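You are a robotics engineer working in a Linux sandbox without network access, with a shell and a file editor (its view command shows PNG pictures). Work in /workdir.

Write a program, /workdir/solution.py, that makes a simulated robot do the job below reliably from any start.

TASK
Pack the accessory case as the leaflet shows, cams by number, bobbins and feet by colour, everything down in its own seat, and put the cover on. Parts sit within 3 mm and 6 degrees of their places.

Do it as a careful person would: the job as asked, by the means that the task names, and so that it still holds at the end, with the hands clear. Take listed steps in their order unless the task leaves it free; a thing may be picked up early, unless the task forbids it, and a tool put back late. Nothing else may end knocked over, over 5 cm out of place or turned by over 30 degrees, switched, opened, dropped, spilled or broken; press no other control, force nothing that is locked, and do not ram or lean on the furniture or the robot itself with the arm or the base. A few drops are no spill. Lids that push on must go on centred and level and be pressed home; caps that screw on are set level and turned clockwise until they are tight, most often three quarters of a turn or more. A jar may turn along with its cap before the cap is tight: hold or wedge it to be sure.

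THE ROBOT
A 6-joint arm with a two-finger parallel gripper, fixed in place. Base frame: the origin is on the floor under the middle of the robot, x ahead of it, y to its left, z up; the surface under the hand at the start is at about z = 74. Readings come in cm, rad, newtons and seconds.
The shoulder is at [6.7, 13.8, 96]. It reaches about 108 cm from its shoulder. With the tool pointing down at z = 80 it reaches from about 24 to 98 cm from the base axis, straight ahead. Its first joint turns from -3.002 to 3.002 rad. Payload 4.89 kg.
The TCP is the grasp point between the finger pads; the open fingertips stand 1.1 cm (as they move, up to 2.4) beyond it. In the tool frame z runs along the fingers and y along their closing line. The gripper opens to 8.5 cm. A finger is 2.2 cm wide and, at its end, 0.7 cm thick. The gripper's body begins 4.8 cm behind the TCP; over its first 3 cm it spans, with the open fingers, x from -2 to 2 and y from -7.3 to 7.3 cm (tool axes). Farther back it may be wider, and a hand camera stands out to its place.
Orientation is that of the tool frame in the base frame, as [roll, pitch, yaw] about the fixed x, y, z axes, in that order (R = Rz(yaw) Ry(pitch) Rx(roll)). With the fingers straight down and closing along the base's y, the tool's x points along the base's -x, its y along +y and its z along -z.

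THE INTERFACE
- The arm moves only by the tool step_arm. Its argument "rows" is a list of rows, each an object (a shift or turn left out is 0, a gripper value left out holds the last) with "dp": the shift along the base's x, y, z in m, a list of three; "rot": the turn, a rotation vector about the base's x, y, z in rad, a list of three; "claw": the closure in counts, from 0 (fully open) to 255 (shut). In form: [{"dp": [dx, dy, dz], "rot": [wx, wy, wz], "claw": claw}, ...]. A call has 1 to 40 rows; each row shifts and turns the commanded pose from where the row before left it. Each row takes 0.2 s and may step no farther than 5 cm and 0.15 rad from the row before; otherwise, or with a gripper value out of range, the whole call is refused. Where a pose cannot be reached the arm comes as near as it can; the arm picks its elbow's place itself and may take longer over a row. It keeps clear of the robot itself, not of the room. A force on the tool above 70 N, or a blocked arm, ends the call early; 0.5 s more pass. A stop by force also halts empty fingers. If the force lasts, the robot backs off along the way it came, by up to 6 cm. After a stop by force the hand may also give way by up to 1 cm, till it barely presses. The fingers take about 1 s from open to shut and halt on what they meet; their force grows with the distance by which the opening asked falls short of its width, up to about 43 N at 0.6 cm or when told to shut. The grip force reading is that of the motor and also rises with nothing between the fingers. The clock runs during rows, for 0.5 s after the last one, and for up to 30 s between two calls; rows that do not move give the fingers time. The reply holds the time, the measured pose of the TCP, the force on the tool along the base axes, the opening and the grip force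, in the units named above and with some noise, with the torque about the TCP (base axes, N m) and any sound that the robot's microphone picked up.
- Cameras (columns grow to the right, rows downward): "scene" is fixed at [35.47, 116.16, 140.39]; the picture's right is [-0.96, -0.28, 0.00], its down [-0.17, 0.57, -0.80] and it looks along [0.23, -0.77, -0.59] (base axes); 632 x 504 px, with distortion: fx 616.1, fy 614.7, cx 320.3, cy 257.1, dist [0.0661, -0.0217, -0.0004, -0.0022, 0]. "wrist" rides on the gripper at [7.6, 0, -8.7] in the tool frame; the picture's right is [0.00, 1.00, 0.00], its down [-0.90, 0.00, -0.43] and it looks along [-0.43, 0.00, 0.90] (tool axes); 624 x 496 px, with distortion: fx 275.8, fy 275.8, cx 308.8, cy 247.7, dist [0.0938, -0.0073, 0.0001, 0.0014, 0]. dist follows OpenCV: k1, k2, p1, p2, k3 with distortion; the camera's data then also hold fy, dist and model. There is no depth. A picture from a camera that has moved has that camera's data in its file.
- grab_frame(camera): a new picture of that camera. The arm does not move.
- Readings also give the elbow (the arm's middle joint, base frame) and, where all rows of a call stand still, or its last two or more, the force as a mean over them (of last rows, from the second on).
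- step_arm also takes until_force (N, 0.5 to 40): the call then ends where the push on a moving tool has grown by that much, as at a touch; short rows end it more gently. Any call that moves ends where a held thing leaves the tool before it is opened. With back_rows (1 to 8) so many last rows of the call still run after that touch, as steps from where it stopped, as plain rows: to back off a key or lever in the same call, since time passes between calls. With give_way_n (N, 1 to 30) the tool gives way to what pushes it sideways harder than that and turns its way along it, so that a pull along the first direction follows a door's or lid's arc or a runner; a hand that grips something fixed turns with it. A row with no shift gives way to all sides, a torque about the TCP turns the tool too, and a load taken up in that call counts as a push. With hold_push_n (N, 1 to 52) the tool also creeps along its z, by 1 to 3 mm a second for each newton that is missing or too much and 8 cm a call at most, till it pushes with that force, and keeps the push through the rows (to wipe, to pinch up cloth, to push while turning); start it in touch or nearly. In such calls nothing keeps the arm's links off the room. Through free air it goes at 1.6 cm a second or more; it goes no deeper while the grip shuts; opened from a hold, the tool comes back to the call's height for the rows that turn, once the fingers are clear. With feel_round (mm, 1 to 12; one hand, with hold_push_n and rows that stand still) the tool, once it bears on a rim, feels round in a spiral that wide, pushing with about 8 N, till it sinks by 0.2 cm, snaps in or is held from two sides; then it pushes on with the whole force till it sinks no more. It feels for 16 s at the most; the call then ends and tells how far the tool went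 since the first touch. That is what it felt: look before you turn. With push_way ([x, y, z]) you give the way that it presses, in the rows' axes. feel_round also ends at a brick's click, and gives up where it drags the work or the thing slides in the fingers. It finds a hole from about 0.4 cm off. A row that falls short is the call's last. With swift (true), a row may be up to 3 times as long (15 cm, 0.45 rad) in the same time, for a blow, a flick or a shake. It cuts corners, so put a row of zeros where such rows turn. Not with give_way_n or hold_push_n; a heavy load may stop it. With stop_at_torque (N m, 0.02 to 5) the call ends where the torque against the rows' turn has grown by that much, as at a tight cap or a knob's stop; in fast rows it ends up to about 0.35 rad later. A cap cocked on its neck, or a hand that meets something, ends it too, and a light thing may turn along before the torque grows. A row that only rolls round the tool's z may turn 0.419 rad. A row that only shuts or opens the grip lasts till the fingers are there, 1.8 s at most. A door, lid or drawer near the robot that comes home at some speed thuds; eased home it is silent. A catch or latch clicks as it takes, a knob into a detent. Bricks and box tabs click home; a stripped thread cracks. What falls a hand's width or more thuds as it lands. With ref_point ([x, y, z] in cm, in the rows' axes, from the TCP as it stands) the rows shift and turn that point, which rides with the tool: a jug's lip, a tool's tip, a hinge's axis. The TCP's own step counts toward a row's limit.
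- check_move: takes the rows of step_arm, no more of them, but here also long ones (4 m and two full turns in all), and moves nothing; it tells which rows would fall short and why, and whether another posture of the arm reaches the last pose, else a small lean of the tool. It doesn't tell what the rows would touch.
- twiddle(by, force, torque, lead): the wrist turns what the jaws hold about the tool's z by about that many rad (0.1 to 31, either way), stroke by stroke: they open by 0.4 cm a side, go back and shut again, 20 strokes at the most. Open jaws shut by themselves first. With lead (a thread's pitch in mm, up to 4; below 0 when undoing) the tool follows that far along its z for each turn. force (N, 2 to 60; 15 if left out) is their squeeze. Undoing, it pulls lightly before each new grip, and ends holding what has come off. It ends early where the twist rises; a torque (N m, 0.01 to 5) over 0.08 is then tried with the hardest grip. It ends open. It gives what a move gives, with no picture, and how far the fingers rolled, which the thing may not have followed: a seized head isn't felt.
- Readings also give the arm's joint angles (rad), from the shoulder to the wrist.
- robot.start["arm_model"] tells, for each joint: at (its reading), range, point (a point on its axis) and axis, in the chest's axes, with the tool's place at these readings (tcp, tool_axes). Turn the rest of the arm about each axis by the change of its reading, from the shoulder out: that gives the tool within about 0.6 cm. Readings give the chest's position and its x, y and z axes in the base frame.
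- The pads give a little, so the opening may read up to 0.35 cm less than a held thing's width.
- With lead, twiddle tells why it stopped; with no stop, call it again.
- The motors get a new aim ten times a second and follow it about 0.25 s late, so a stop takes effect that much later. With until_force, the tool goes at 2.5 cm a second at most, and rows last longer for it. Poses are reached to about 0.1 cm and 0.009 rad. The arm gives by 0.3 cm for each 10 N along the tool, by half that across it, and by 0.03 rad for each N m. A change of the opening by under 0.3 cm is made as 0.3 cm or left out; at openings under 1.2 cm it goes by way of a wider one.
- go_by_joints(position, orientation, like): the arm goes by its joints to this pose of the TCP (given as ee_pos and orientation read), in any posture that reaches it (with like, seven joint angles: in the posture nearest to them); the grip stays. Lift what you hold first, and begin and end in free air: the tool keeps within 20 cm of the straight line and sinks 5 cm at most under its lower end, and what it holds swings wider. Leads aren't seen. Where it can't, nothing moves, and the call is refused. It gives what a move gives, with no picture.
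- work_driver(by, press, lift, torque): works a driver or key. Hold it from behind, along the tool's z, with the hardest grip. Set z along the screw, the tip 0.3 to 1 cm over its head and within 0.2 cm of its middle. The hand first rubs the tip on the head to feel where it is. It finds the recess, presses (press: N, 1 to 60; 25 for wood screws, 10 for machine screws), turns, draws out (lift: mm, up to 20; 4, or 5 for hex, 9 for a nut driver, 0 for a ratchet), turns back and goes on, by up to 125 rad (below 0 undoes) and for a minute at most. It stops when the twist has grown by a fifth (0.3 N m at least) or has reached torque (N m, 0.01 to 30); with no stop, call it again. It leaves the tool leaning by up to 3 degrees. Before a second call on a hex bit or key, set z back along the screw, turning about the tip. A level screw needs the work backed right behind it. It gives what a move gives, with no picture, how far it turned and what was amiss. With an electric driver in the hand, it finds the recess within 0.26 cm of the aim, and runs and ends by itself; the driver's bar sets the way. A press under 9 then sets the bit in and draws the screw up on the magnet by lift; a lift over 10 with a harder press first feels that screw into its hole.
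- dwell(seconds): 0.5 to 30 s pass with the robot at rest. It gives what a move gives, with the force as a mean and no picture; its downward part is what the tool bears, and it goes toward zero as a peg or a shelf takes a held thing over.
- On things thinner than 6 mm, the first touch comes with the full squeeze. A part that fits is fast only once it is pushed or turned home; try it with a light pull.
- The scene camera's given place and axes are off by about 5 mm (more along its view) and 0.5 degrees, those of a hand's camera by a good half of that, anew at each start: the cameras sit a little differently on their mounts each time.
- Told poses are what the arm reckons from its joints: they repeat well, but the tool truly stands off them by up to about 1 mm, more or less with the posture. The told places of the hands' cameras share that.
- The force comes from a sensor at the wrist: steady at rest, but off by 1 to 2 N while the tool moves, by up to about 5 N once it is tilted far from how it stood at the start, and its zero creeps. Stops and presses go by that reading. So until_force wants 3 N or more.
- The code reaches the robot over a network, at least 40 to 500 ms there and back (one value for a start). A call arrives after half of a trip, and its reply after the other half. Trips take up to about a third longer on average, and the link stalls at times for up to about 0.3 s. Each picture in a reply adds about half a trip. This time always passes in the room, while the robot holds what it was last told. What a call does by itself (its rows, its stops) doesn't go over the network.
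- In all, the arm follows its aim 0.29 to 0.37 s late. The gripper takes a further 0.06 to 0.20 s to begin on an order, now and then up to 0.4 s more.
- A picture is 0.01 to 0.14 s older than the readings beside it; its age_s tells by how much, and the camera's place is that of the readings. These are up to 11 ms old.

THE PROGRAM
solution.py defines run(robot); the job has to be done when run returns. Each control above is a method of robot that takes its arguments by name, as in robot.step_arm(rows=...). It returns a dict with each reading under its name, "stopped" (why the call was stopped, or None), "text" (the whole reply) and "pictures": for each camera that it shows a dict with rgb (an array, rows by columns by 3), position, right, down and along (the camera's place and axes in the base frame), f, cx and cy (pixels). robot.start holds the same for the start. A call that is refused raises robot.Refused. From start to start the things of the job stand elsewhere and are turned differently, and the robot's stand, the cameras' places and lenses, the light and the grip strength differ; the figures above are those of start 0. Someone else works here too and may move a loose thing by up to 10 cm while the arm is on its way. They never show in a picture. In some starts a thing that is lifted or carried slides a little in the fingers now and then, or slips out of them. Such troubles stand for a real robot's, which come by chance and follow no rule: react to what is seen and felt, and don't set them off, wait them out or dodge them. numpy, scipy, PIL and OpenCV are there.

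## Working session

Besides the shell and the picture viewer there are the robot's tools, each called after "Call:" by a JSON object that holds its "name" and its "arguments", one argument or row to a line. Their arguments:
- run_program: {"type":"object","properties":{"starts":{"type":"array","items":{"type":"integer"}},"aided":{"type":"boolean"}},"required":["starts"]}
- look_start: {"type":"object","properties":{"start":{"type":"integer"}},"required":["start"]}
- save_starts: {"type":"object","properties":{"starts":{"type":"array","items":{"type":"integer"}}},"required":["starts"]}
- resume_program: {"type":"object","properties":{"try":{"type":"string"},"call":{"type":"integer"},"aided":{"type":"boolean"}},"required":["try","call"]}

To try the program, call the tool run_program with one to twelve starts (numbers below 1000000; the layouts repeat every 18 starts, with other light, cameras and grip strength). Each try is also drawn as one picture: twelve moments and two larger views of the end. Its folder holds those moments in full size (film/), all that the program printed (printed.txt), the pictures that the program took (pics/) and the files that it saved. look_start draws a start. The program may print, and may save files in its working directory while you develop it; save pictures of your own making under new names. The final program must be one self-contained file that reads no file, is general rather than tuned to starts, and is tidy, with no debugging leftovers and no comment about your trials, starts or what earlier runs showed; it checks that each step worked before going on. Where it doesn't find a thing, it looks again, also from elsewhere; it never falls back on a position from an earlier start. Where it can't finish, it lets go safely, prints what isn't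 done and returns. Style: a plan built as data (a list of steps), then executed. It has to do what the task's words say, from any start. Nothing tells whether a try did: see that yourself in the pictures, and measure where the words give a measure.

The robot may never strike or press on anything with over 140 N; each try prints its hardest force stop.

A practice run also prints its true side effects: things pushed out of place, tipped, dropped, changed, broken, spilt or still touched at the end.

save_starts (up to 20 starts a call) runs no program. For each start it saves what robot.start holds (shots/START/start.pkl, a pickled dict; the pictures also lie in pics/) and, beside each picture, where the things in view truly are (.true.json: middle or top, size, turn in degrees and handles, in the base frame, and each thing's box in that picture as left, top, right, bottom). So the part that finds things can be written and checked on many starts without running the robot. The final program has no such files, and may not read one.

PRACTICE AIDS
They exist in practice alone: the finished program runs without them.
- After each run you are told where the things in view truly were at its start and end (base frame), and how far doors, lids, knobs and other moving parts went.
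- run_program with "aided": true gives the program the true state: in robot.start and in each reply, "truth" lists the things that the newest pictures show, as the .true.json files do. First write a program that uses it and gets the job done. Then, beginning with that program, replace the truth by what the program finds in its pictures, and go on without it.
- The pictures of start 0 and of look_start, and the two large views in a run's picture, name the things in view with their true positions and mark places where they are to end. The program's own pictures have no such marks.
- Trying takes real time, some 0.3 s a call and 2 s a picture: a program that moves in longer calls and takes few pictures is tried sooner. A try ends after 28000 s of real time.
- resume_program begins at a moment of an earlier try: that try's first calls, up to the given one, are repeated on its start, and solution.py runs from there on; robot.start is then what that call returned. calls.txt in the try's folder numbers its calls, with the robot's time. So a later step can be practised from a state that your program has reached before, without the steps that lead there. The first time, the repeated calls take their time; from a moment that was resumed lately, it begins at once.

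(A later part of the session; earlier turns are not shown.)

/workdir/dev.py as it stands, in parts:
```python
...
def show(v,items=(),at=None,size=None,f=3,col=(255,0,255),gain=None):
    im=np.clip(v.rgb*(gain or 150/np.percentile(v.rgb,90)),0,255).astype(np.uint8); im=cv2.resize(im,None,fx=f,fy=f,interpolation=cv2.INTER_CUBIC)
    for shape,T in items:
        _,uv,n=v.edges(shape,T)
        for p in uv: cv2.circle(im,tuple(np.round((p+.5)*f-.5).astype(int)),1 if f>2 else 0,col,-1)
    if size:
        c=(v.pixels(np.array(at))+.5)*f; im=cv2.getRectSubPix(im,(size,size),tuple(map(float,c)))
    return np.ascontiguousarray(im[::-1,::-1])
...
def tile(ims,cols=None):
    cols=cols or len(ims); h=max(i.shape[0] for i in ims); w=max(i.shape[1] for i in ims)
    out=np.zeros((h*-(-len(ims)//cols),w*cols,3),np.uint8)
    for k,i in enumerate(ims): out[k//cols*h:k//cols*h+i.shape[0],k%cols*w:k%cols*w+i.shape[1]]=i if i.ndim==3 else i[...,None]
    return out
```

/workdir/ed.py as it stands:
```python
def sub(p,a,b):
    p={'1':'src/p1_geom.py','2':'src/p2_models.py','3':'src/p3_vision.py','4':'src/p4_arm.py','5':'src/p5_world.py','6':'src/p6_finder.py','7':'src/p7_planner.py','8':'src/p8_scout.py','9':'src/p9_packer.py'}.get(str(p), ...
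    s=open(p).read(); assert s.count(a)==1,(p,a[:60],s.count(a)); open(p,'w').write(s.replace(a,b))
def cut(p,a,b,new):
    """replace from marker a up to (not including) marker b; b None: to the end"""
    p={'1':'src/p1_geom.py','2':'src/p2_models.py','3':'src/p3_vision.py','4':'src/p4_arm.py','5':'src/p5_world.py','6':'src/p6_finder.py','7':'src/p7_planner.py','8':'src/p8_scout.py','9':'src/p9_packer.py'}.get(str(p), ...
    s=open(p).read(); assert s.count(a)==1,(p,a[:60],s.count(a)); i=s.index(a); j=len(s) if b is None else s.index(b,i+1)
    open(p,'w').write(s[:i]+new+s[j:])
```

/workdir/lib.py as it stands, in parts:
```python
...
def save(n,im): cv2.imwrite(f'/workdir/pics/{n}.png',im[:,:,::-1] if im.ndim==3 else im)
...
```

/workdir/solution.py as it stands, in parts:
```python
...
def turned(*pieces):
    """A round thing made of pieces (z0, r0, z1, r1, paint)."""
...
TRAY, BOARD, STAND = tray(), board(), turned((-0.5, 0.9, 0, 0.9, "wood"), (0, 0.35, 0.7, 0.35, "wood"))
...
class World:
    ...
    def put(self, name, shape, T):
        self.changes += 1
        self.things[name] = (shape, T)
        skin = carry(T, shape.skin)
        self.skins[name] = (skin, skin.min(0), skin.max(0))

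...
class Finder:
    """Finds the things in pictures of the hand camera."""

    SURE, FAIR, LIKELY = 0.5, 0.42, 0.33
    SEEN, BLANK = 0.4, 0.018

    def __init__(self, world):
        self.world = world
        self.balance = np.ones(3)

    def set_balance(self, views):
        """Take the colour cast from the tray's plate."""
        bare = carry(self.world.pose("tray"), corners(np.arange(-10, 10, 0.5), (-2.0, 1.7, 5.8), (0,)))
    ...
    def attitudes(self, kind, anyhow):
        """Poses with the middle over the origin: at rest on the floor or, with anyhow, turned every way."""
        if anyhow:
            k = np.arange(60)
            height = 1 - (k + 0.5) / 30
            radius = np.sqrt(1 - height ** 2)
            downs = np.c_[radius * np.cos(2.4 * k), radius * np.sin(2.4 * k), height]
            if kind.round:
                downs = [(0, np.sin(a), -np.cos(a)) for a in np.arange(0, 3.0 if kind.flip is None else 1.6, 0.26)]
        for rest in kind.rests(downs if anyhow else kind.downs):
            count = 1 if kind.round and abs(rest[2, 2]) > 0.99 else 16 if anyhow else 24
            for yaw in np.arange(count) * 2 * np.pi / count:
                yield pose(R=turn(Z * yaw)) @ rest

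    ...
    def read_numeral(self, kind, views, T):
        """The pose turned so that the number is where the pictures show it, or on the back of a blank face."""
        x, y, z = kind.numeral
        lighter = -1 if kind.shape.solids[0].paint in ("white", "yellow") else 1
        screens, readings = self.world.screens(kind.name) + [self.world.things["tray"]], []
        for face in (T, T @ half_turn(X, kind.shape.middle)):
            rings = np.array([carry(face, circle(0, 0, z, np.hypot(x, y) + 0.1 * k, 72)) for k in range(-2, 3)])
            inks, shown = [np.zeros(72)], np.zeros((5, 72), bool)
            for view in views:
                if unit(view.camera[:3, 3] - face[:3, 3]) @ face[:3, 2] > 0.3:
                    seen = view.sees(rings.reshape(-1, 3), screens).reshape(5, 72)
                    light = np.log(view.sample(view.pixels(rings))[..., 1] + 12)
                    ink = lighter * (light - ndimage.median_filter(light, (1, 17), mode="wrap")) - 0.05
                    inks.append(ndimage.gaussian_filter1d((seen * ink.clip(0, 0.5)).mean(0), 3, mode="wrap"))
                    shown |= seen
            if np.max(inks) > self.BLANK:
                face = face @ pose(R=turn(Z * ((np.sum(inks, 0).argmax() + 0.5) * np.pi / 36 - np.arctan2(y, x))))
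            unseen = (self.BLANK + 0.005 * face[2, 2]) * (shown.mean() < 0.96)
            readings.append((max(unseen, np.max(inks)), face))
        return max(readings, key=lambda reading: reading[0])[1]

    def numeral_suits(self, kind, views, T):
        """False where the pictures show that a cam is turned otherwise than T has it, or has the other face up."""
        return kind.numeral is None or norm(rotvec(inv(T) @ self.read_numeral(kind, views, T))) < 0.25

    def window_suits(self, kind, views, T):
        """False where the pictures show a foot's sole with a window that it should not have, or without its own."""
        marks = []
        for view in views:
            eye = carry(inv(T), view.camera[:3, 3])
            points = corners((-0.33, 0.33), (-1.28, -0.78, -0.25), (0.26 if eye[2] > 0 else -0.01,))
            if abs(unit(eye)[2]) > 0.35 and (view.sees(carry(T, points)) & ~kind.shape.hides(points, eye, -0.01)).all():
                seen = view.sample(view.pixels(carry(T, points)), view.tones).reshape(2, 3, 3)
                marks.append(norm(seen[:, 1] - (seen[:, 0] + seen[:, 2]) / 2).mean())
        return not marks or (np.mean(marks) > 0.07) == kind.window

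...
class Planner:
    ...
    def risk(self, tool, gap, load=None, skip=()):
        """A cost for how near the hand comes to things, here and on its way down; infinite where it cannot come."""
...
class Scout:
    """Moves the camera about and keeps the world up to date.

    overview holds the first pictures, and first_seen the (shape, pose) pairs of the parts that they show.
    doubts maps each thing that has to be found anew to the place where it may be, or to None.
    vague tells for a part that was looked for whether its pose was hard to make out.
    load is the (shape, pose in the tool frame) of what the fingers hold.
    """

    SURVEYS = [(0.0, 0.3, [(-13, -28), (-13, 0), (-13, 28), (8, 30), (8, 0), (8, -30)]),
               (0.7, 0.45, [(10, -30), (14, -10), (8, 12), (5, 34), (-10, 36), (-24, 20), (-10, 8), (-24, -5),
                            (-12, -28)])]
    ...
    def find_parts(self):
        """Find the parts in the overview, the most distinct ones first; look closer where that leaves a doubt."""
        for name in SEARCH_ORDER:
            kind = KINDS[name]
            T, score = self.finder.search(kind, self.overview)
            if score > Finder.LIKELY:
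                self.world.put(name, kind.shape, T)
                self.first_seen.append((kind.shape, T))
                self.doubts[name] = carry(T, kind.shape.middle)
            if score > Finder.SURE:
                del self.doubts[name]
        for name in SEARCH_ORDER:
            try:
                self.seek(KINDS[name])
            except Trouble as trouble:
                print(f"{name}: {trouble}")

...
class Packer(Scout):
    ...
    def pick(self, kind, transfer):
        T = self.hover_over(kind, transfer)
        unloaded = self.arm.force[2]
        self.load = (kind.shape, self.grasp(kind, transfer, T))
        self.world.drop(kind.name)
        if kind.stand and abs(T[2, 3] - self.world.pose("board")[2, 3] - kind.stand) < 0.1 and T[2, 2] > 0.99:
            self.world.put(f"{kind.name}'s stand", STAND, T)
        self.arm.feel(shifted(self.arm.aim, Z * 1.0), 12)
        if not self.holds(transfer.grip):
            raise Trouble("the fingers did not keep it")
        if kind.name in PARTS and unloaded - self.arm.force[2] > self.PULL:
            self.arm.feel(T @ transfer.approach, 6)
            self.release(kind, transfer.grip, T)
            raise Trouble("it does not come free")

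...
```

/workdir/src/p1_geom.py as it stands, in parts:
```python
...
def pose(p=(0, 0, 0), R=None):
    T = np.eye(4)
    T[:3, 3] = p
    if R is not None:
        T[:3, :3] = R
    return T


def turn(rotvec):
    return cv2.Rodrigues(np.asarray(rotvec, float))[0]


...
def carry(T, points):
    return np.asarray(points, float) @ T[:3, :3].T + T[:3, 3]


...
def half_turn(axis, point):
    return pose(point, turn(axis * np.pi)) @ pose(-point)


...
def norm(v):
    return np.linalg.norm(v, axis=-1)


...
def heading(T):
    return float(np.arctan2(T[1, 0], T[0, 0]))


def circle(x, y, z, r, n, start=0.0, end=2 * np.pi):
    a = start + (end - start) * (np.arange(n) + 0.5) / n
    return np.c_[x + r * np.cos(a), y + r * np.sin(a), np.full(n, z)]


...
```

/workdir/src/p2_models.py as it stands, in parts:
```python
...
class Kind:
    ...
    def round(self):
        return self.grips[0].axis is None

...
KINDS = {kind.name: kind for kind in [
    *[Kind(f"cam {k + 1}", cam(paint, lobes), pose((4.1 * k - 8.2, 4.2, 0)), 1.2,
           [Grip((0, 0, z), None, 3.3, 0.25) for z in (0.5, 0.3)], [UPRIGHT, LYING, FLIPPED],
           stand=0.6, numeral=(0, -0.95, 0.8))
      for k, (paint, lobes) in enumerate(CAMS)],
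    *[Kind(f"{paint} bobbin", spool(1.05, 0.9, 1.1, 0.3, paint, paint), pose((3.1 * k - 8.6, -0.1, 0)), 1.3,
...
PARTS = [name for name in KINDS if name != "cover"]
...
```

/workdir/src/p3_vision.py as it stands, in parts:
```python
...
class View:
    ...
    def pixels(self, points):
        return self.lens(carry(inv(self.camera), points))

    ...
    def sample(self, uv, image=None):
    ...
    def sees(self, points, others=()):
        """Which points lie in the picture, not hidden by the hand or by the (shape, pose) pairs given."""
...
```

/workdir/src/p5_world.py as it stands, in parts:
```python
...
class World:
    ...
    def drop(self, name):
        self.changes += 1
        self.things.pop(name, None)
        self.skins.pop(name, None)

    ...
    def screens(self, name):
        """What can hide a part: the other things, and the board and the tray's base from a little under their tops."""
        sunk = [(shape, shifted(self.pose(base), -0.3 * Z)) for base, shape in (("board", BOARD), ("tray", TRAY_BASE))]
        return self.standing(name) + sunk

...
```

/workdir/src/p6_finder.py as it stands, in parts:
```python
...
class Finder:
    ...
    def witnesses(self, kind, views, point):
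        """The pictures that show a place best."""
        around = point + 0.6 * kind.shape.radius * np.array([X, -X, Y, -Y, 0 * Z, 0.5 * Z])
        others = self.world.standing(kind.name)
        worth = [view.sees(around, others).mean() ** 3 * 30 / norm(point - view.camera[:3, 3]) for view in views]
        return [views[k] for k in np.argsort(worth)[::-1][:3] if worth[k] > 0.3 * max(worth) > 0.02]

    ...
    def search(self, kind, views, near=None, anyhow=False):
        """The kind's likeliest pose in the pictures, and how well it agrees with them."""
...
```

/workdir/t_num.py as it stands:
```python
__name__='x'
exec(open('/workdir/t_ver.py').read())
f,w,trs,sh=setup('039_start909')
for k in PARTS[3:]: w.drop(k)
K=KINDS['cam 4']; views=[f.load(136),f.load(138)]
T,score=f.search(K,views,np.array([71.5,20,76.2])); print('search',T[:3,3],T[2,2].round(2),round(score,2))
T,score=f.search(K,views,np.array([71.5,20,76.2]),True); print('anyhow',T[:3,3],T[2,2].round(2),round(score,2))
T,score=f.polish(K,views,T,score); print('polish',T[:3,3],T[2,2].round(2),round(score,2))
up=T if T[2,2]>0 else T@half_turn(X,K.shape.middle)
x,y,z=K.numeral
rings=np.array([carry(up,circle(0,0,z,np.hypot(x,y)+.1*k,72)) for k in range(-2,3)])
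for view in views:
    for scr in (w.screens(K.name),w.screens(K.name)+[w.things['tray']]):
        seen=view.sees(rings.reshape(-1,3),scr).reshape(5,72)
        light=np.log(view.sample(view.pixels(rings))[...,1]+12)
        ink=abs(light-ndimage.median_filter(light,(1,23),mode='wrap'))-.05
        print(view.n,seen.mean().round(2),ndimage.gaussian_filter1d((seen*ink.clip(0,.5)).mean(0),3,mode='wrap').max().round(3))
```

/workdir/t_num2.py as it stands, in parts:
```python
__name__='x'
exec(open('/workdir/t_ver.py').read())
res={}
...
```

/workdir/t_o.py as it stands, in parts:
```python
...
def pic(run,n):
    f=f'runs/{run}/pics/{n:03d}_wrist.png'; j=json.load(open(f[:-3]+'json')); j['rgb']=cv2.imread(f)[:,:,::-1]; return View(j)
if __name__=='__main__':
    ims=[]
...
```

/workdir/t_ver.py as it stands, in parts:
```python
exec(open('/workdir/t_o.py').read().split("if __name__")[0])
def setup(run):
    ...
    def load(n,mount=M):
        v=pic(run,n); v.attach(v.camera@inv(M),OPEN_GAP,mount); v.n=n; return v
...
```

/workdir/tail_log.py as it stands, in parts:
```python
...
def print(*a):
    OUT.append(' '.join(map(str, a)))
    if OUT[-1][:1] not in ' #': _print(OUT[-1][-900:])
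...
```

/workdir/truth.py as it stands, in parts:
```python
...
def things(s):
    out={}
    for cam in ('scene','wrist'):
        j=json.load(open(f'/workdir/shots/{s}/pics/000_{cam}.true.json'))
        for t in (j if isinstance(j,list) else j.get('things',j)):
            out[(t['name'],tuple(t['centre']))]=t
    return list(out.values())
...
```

```bash
cd /workdir && cat src/p7_planner.py
```

```text
# ------------------------------------------------------------------------------- choosing a grip

@dataclass
class Transfer:
    """One grip that takes a thing to a goal.

    approach: the tool's pose in the thing's frame before the fingers close, and opening their gap then.
    hold: the thing's pose in the tool frame once they have closed.
    goal: its pose at the end, in the frame of the thing named by onto.
    """
    kind: Kind
    grip: Grip
    approach: np.ndarray
    opening: float
    hold: np.ndarray
    goal: np.ndarray
    onto: str


ALL_ROUND = np.arange(24) * np.pi / 12


def usual_grasps(kind):
    """(cost, grip, tool pose in the thing's frame) for the thing's own grips, turned all about the closing line."""
    for number, grip in enumerate(kind.grips):
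        for y in [turn(Z * angle) @ X for angle in ALL_ROUND] if grip.axis is None else (grip.axis, -grip.axis):
            for z in (turn(y * angle) @ -Z for angle in ALL_ROUND):
                place = grip.point + z * (grip.depth - tip_reach(grip.width))
                yield 0.3 * number, grip, pose(place, np.c_[np.cross(y, z), y, z])


def rough_grasps(kind, T):
    """The same for grips from above on any piece of the thing as it lies, where the pads meet it on opposite sides."""
    thinnest = np.ptp(kind.shape.vertices, axis=0).min()
    for yaw, lean in itertools.product(ALL_ROUND, (0, 0.3, -0.3, 0.6, -0.6)):
        frame = pose(kind.shape.centre_of_mass, T[:3, :3].T @ turn(Z * yaw) @ turn(Y * lean) @ DOWN)
        skin = carry(inv(frame), kind.shape.skin)
        for aside, depth in itertools.product(np.arange(-4, 5) * 0.6, (0.45, 0.7, 1.0, 1.4, 2.0)):
            piece = skin[abs(skin[:, 0] - aside) < PAD_HALF + 0.1]
            tip = piece[:, 2].min(initial=99) + depth
            piece = piece[piece[:, 2] < tip]
            width = float(np.ptp(piece[:, 1])) if len(piece) else 0
            if 0.6 < width < OPEN_GAP - 1:
                across = piece[:, 1].min() + width / 2
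                left, right = (piece[side * (piece[:, 1] - across) > width / 2 - 0.07, ::2] for side in (1, -1))
                bite = tip - max(left[:, 1].min(), right[:, 1].min())
                margin = PAD_HALF - max(abs(side[:, 0] - aside).min() for side in (left, right))
                skew = norm(left[:, None] - right).min() / width
                if bite > 0.3 and margin > 0.3 and skew < 0.5:
                    cost = max(0, 1 - bite) ** 2 + 0.5 * (PAD_HALF - margin) + 2 * skew + 0.15 * (abs(aside) + width)
                    squeeze = max(0, width - thinnest) + kind.grips[0].squeeze
                    grip = Grip(carry(frame, (aside, across, tip - bite)), frame[:3, 1], width, bite, squeeze, True)
                    yield cost, grip, frame @ pose((aside, across, tip - tip_reach(width)))


class Planner:
    """Chooses transfers.

    failed maps a thing's name to the transfers that did not work, visited to the places where it has lain.
    """

    RELEASE = 0.55
    SHIFTS = np.array(sorted(corners((0, -0.3, 0.3, -0.6, 0.6, -0.9, 0.9), (0,), -np.arange(6) * 0.15), key=norm))
    SKEWS = [(0,), (0.26, -0.26, 0.52, -0.52, 0.78, -0.78)]

    def __init__(self, world):
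        self.world, self.risks = world, {}
        self.failed, self.visited = defaultdict(list), defaultdict(list)

    def options(self, kind, T, grasps, attitudes, most_lean):
        """(cost, grip, tool pose in the thing's frame, attitude at the end) for the grasps that suit both attitudes."""
        for base, grip, G in grasps:
            if -T[2, :3] @ G[:3, 2] < np.cos(most_lean) or abs(T[2, :3] @ G[:3, 1]) > 0.6:
                continue
            half = grip.width / 2 + 0.8
            shifts = self.SHIFTS[:1] if grip.rough else self.SHIFTS[-self.SHIFTS[:, 2] < grip.depth]
            tips = carry(G, corners((-PAD_HALF, PAD_HALF), (-half, half), (tip_reach(grip.width),)) + shifts[:, None])
            base += 0.02 * norm(rotvec(inv(self.world.arm.aim) @ T @ G))
            base -= 0.1 * (kind.shape.middle - grip.point) @ G[:3, 0]
            for old in self.failed[kind.name]:
                base += 0.4 * np.exp(-(norm(rotvec(inv(G) @ old.approach)) / 0.4) ** 2)
            for extra, end in attitudes(G):
                ups = np.array([T[2, :3], end[2, :3]])
                leans, slants = np.arccos(np.clip(-ups @ G[:3, 2], -1, 1)), abs(ups @ G[:3, 1])
                if leans.max() <= most_lean and slants.max() <= 0.6:
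                    cost = base + extra + leans ** 2 @ (1, 1.5) + 3 * slants @ slants
                    clear = ((tips @ ups.T).min(1) > (kind.shape.vertices @ ups.T).min(0) + 0.12).all(1)
                    for shift in shifts[clear][:5]:
                        yield cost + 0.4 * shift @ shift, grip, G @ pose(shift), end

    def risk(self, tool, gap, load=None, skip=()):
        """A cost for how near the hand comes to things, here and on its way down; infinite where it cannot come."""
        key = (tuple(tool.round(2).ravel()), gap, skip)
        if key not in self.risks:
            risk = 0
            for up, wanted in ((0, 0.25), (1.0, 0.65), (3.0, 0.65)):
                if risk < np.inf:
                    room = self.world.clearance(hand_shape(gap), shifted(tool, Z * up), skip, wanted)
                    risk += 0.4 * (1 - room / wanted) ** 2 if room > 0.12 else np.inf
            ends = (self.world.raised(tool, gap, load, 2), tool)
            if risk < np.inf and any(self.world.reaches(T) is None for T in ends):
                risk = np.inf
            self.risks[key] = risk
        return self.risks[key]

    def prospect(self, kind, T):
        """A cost for how little room the leaning hand will have to stand up a thing that is laid down at T."""
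        if kind.rights_itself(T) or abs(T[2, 2]) > 0.99:
            return 0
        grip = kind.grips[0]
        leaning = turn(Z * np.arctan2(-T[1, 2], -T[0, 2])) @ turn(Y * -0.85) @ DOWN
        tool = pose(carry(T, grip.point) + Z * 0.8 - 2 * leaning[:, 2], leaning)
        visits = sum(norm(place - T[:3, 3]) < 5 for place in self.visited[kind.name])
        return min(2, self.risk(tool, grip.width + 2.5, None, (kind.name,))) + 0.4 * visits

    def approach(self, T, grip, G, skews):
        """The risk, the approach and the opening that suit a grasp best; the pads undo a skew as they close."""
        best, point = (np.inf, None, None), carry(T, grip.point)
        for skew, room in itertools.product(skews, (1.4, 1.0, 0.65)):
            if best[0] > abs(skew) + 0.05:
                tool = pose(point, turn(Z * skew)) @ shifted(T @ G, -point)
                gap = min(OPEN_GAP, grip.width + room)
                best = min(best, (abs(skew) + self.risk(tool, gap), inv(T) @ tool, gap), key=lambda item: item[0])
        return best

    def transfer(self, kind, options, places, onto, skews):
        """The best transfer among the options, or None. places(attitude) gives the costs and poses at the end."""
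        T, best, least = self.world.pose(kind.name), None, np.inf
        for cost, grip, G, attitude in sorted(options, key=lambda item: item[0]):
            if cost >= least:
                break
            hold = inv(G)
            if hand_shape(grip.width + 0.3).distance(carry(hold, kind.shape.skin)).min() < 0.08:
                continue
            if grip.rough and self.world.clearance(hand_shape(grip.width), T @ G, (kind.name,), 0.1) < 0.1:
                continue
            risk, approach, opening = self.approach(T, grip, G, skews)
            if cost + risk >= least or self.world.reaches(self.world.raised(T @ G, 0, (kind.shape, hold), 3)) is None:
                continue
            ends = [(extra + 0.02 * norm(rotvec(inv(T) @ end)), end) for extra, end in places(attitude)]
            for extra, end in sorted(ends, key=lambda item: item[0]):
                if cost + risk + extra >= least:
                    break
                total = cost + risk + extra + self.prospect(kind, end)
                if total < least:
                    total += self.risk(end @ G, grip.width + self.RELEASE, (kind.shape, hold), (kind.name,))
                if total < least:
                    best = Transfer(kind, grip, approach, opening, hold, inv(self.world.pose(onto)) @ end, onto)
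                    least = total - 0.03
        return best

    def to_pose(self, kind, goal, onto, skews, most_lean=0.6):
        """A transfer to a pose in the frame of the tray or the board."""
        ends = [(0, end) for end in kind.twins(self.world.pose(onto) @ goal)]
        options = self.options(kind, self.world.pose(kind.name), usual_grasps(kind), lambda G: ends, most_lean)
        return self.transfer(kind, options, lambda end: [(0, about_middle(kind, end, np.r_[0, 0, 0, Z * spin]))
                                                         for spin in (ALL_ROUND if kind.spins else [0])], onto, skews)

    def to_rest(self, kind, spots, rough, skews):
        """A transfer to a free spot of the board, where the thing stands upright or can be stood up the next time."""
        T, board = self.world.pose(kind.name), self.world.pose("board")

        def attitudes(G):
            for lean in [0] if rough else np.arange(-6, 7) * 0.175:
                end = kind.grounded(turn(Y * lean) @ DOWN @ G[:3, :3].T)
                if rough:
                    yield 0, end
                elif kind.rights_itself(end):
                    yield 1.5 * kind.tilt(end) ** 2, end
                elif kind.off_rest(end) < 0.2:
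                    yield 3 + 2 * kind.tilt(end), end

        def places(attitude):
            for (number, spot), spin in itertools.product(enumerate(spots), ALL_ROUND):
                tried = sum(old.onto == "board" and norm(old.goal[:3, 3] - spot) < 5 for old in self.failed[kind.name])
                yield 0.05 * number + 0.15 * tried, board @ pose(spot, turn(Z * spin)) @ attitude

        grasps = rough_grasps(kind, T) if rough else usual_grasps(kind)
        return self.transfer(kind, self.options(kind, T, grasps, attitudes, 1.15), places, "board", skews)

    def cover_off(self, point):
        """A transfer that takes the cover, if it stands near this point, to a free place of the board farther off."""
        cover, board = KINDS["cover"], self.world.pose("board")
        here, point = inv(board) @ self.world.pose("cover"), carry(inv(board), point)
        gap = cover.shape.distance(carry(inv(here), point))
        for shift in sorted(corners(range(-8, 9), range(-8, 9), (0,)), key=norm) if gap < 6 else ():
            goal = shifted(here, shift)
            if (cover.shape.distance(carry(inv(goal), point)) > gap + 4.5
                    and (abs(carry(goal, cover.shape.vertices)) < BOARD.vertices.max(0))[:, :2].all()
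                    and self.world.clearance(cover.shape, board @ goal, ("cover", "board"), 1) > 0.9):
                return self.to_pose(cover, goal, "board", self.SKEWS[0])
        return None

    def first(self, ways):
        self.risks = {}
        for way, *arguments in ways:
            found = way(*arguments)
            if found:
                return found
        raise Trouble("no grip fits")

    def plan(self, kind, spots, roughly):
        """The next transfer for a part: to its seat if it stands upright, else to a rest that is better than its own.

        Where no grip fits, it is a transfer that takes a neighbour out of the way.
        """
        T = self.world.pose(kind.name)
        self.visited[kind.name].append(T[:3, 3])
        usual = []
        for skews in self.SKEWS:
            if kind.tilt(T) < 0.1:
                usual.append((self.to_pose, kind, kind.seat, "tray", skews))
            usual.append((self.to_rest, kind, spots, False, skews))
        rough = [(self.to_rest, kind, spots, True, self.SKEWS[0])]
        gaps = {name: shape.distance(carry(inv(P) @ T, kind.shape.skin)).min()
                for name, (shape, P) in self.world.things.items() if name in PARTS and name != kind.name}
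        aside = [(self.to_rest, KINDS[name], spots, anyhow, self.SKEWS[0])
                 for name in sorted(gaps, key=gaps.get) if gaps[name] < 2.5 for anyhow in (False, True)]
        aside.append((self.cover_off, carry(T, kind.shape.middle)))
        return self.first((rough + usual if roughly else usual + rough) + aside)

    def plan_cover(self, goal, onto):
        return self.first([(self.to_pose, KINDS["cover"], goal, onto, skews, most_lean)
                           for most_lean in (0.6, 0.8) for skews in self.SKEWS])
```

```bash
cd /workdir && export OMP_NUM_THREADS=1 OPENBLAS_NUM_THREADS=1 && cat t_o.py | head -20; cat > /tmp/b.py <<'EOF'
exec(open('/workdir/t_o.py').read().split("if __name__")[0])
run='043_start915'; ims=[]
for n in map(int,sys.argv[1:]):
    v=pic(run,n); im=show(v,at=(81.1,5.7,76.2),size=380,f=4 if v.camera[2,3]>92 else 2.5,gain=170/np.percentile(v.rgb,90)); cv2.putText(im,str(n),(5,22),0,.8,(255,255,0),2); ims.append(im)
lib.save('o',tile(ims,5))
EOF
python /tmp/b.py 23 28 32 38 50 53 57 62 73 75 79 84 95 97 101
```

```text
exec(open('/workdir/dev.py').read())
def pic(run,n):
    f=f'runs/{run}/pics/{n:03d}_wrist.png'; j=json.load(open(f[:-3]+'json')); j['rgb']=cv2.imread(f)[:,:,::-1]; return View(j)
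if __name__=='__main__':
    ims=[]
    for n in map(int,sys.argv[1:]):
        im=show(pic('035_start733',n),at=(79.4,16.5,79),size=400,f=4); cv2.putText(im,str(n),(5,22),0,.8,(255,255,0),2); ims.append(im)
    lib.save('o',tile(ims,4))
```

View /workdir/pics/o.png

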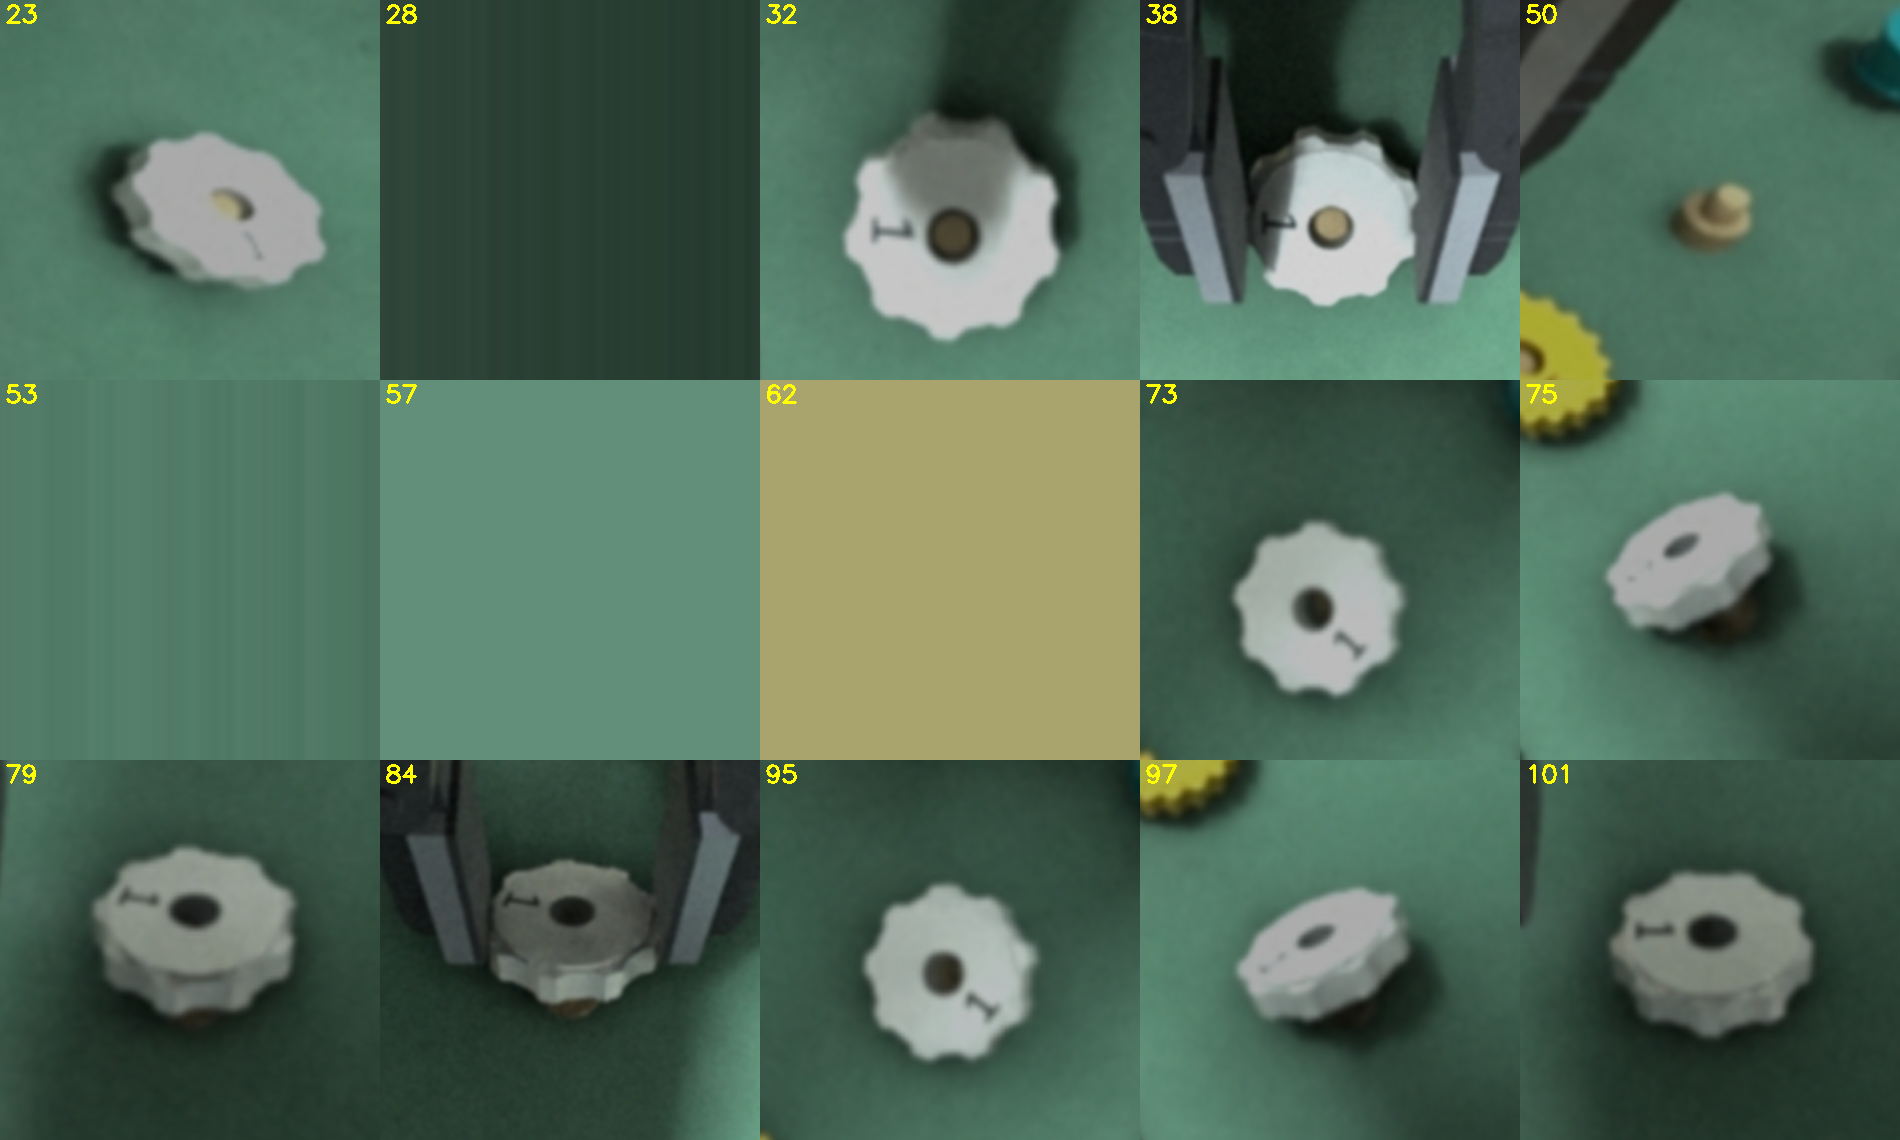

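```bash
cd /workdir && export OMP_NUM_THREADS=1 OPENBLAS_NUM_THREADS=1 && cat > t_915.py <<'EOF'
__name__='x'
exec(open('/workdir/t_ver.py').read())
f,w,trs,sh=setup('043_start915')
for k in PARTS: w.drop(k)
K=KINDS['cam 1']; views=[f.load(n) for n in (2,5,7,10,12,15,18,20,23,25,28)]
T,score=f.search(K,views); print('search',carry(T,K.shape.middle),T[2,2].round(2),round(score,2))
wit=f.witnesses(K,views,carry(T,K.shape.middle)); print([v.n for v in wit])
up=T if T[2,2]>0 else T@half_turn(X,K.shape.middle)
x,y,z=K.numeral
rings=np.array([carry(up,circle(0,0,z,np.hypot(x,y)+.1*k,72)) for k in range(-2,3)])
ims=[]
for view in views+[f.load(32)]:
    seen=view.sees(rings.reshape(-1,3),w.screens(K.name)+[w.things['tray']]).reshape(5,72)
    if not seen.any(): continue
    rgb=view.sample(view.pixels(rings)); out=[]
    for ch in (0,1,2):
      light=np.log(rgb[...,ch]+12)
      for win in (17,23):
        ink=-(light-ndimage.median_filter(light,(1,win),mode='wrap'))-.05
        out.append(ndimage.gaussian_filter1d((seen*ink.clip(0,.5)).mean(0),3,mode='wrap').max().round(3))
    print(view.n,round(norm(view.camera[:3,3]-up[:3,3]),1),seen.mean().round(2),np.median(rgb.reshape(-1,3),0),rgb[...,1].min().round(),*out)
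    im=show(view,at=up[:3,3],size=300,f=6,gain=1); cv2.putText(im,str(view.n),(5,22),0,.8,(255,255,0),2); ims.append(im)
lib.save('o',tile(ims,6))
for ns in ((50,53),(73,75),(95,97)):
    vs=[f.load(n) for n in ns]; p=np.array([87,22,75.6]) if ns[0]==50 else np.array([81,5.8,76.4])
    for anyhow in (False,True):
        T,score=f.search(K,vs,p,anyhow); print(ns,anyhow,carry(T,K.shape.middle),T[2,2].round(2),round(score,2))
EOF
python t_915.py
```

```text
search [81.1   5.5  76.25] -1.0 0.68
[15, 23, 2]
2 38.1 1.0 [254.12 254.08 254.28] 237.0 0.002 0.002 0.0 0.0 0.0 0.0
5 44.6 1.0 [253.88 254.3  254.2 ] 230.0 0.013 0.014 0.004 0.004 0.004 0.004
12 38.4 1.0 [254.09 254.16 254.07] 224.0 0.005 0.005 0.003 0.003 0.003 0.003
15 30.8 1.0 [253.92 253.96 254.08] 251.0 0.0 0.0 0.0 0.0 0.0 0.0
18 39.5 1.0 [254.55 254.86 254.71] 252.0 0.0 0.0 0.0 0.0 0.0 0.0
20 43.0 1.0 [253.57 254.69 254.31] 252.0 0.0 0.0 0.0 0.0 0.0 0.0
23 35.7 1.0 [254.18 254.38 254.36] 228.0 0.012 0.012 0.007 0.007 0.007 0.007
32 19.2 1.0 [243.57 252.59 251.16] 142.0 0.069 0.069 0.062 0.062 0.061 0.061
(50, 53) False [86.79 21.82 76.88] -0.0 0.68
(50, 53) True [86.77 21.81 76.93] -0.0 0.64
(73, 75) False [80.94  6.36 76.25] 1.0 0.43
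(73, 75) True [80.92  6.39 76.48] 0.82 0.71
(95, 97) False [81.04  6.08 76.25] 1.0 0.45
(95, 97) True [80.99  5.99 76.5 ] 0.8 0.72
```

View /workdir/pics/o.png

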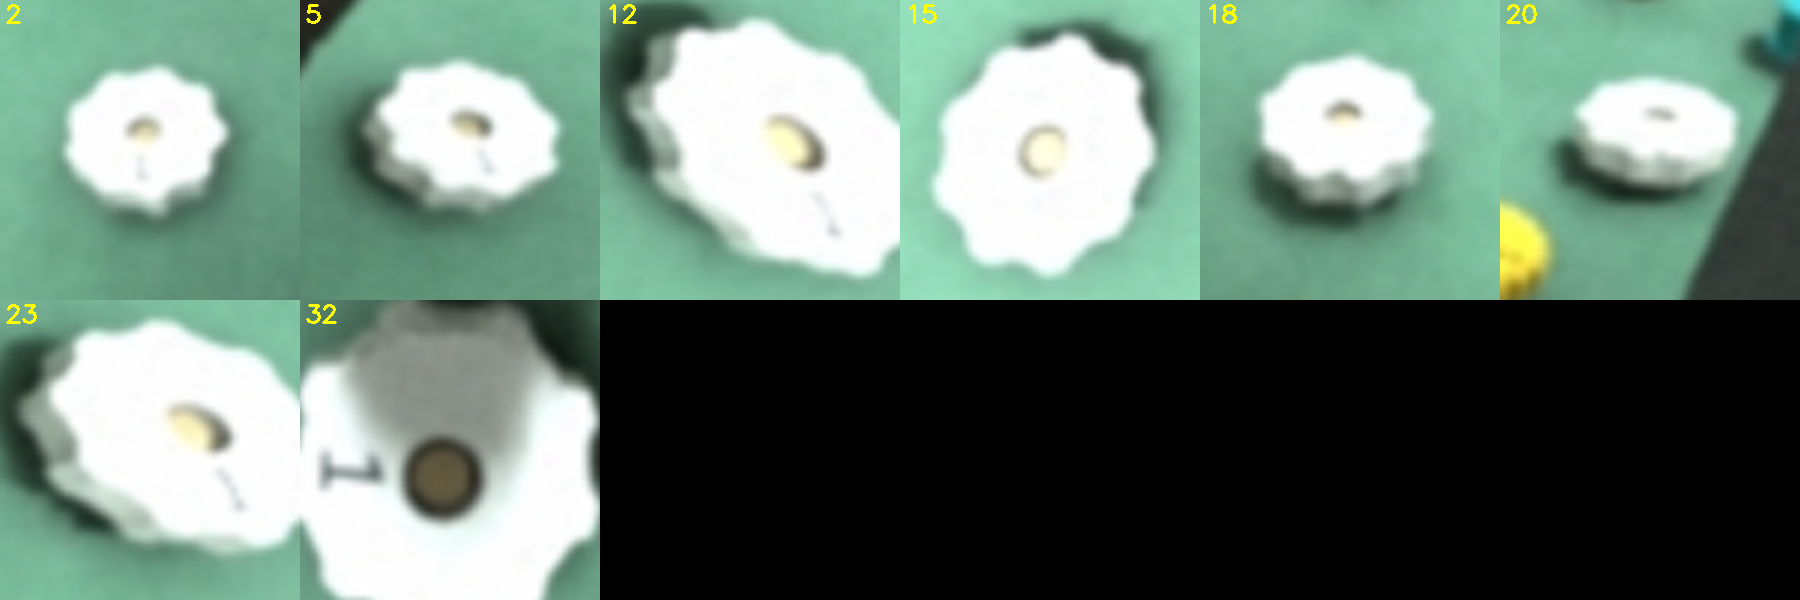

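```bash
cd /workdir && export OMP_NUM_THREADS=1 OPENBLAS_NUM_THREADS=1 && grep -n "STAND" src/*.py && python - <<'EOF'
from ed import *
sub(6,"SEEN, BLANK = 0.4, 0.018","SEEN, BLANK, GLARE = 0.4, 0.018, 248")
sub(6,"""                    light = np.log(view.sample(view.pixels(rings))[..., 1] + 12)
""","""                    green = view.sample(view.pixels(rings))[..., 1]
                    light = np.log(green + 12)
""")
sub(6,"shown |= seen\n","shown |= seen & (green < self.GLARE)\n")
sub(6,"""    def window_suits(""","""    def numeral_hidden(self, kind, views, T):
        \"\"\"Whether the pictures leave open how a cam is turned.\"\"\"
        return kind.numeral is not None and self.numeral_suits(kind, views, T @ half_turn(Z, 0 * Z))

    def window_suits(""")
sub(6,"for yaw in np.arange(count) * 2 * np.pi / count:",'for yaw in heading(self.world.pose("tray")) + np.arange(count) * 2 * np.pi / count:')
sub(8,"""                self.first_seen.append((kind.shape, T))
""","""                self.first_seen += [(kind.shape, T)] * (not kind.stand)
""")
sub(8,"            if score > Finder.SURE:\n                del","            if score > Finder.SURE and not self.finder.numeral_hidden(kind, self.overview, T):\n                del")
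sub(8,"overview holds the first pictures, and first_seen the (shape, pose) pairs of the parts that they show.",
      "overview holds the first pictures, and first_seen the (shape, pose) pairs of the parts in them that hide no stand.")
sub(9,"""        if kind.stand and abs(T[2, 3] - self.world.pose("board")[2, 3] - kind.stand) < 0.1 and T[2, 2] > 0.99:
            self.world.put(f"{kind.name}'s stand", STAND, T)
""","""        under = carry(T, kind.shape.middle) - kind.shape.middle
        if kind.stand and abs(under[2] - self.world.pose("board")[2, 3] - kind.stand) < 0.1 and abs(T[2, 2]) > 0.99:
            self.world.put(f"{kind.name}'s stand", STAND, pose(under))
""")
sub(7,"""        visits = sum(norm(place - T[:3, 3]) < 5 for place in self.visited[kind.name])
        return min(2, self.risk(tool, grip.width + 2.5, None, (kind.name,))) + 0.4 * visits
""","""        return min(2, self.risk(tool, grip.width + 2.5, None, (kind.name,)))
""")
sub(7,"""                yield 0.05 * number + 0.15 * tried, board @ pose(spot, turn(Z * spin)) @ attitude
""","""                visits = sum(norm(place - carry(board, spot)) < 5 for place in self.visited[kind.name])
                yield 0.05 * number + 0.15 * tried + 0.4 * visits, board @ pose(spot, turn(Z * spin)) @ attitude
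""")
EOF
grep -n "def half_turn" -A4 src/p1_geom.py; ./mk tail_z.py; awk 'length>120' solution.py; cat >> t_915.py <<'EOF'
T,score=f.search(K,views); print('hidden',f.numeral_hidden(K,views,T),np.degrees(heading(T)))
for k in PARTS[1:5]:
    T,score=f.search(KINDS[k],views); print(k,round(score,2),T[2,2].round(2),np.degrees(heading(T)).round(),f.numeral_hidden(KINDS[k],views,T))
EOF
python t_915.py | grep -v "^[0-9]"; python t_num.py | head -3; python t_end.py 043 end_a 912 913 914 916 917 918; python t_end.py 043 end_b 919 920 921 922 923
```

```text
src/p2_models.py:275:TRAY, BOARD, STAND = tray(), board(), turned((-0.5, 0.9, 0, 0.9, "wood"), (0, 0.35, 0.7, 0.35, "wood"))
src/p5_world.py:43:        return [(shape, T) for shape, T in self.others("board", "tray", "leaflet", *skip) if shape is not STAND]
src/p9_packer.py:81:            self.world.put(f"{kind.name}'s stand", STAND, T)
56:def half_turn(axis, point):
57-    return pose(point, turn(axis * np.pi)) @ pose(-point)
58-
59-
60-def wrap(angle):
search [81.08  5.48 76.25] 1.0 0.67
[15, 23, 2]
(50, 53) False [86.78 21.82 76.88] -0.0 0.68
(50, 53) True [86.77 21.81 76.93] -0.0 0.64
(73, 75) False [80.97  6.35 76.25] 1.0 0.42
(73, 75) True [80.92  6.39 76.48] 0.82 0.71
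(95, 97) False [81.05  6.06 76.25] 1.0 0.45
(95, 97) True [80.99  5.99 76.5 ] 0.8 0.72
hidden True -90.08706239037191
cam 2 0.67 1.0 -90.0 False
cam 3 0.64 1.0 -90.0 False
cam 4 0.68 1.0 -90.0 False
cam 5 0.69 1.0 -90.0 False
search [71.74 23.78 77.66] -1.0 0.68
anyhow [71.74 23.78 77.67] -1.0 0.69
polish [71.74 23.78 77.67] -1.0 0.69
```

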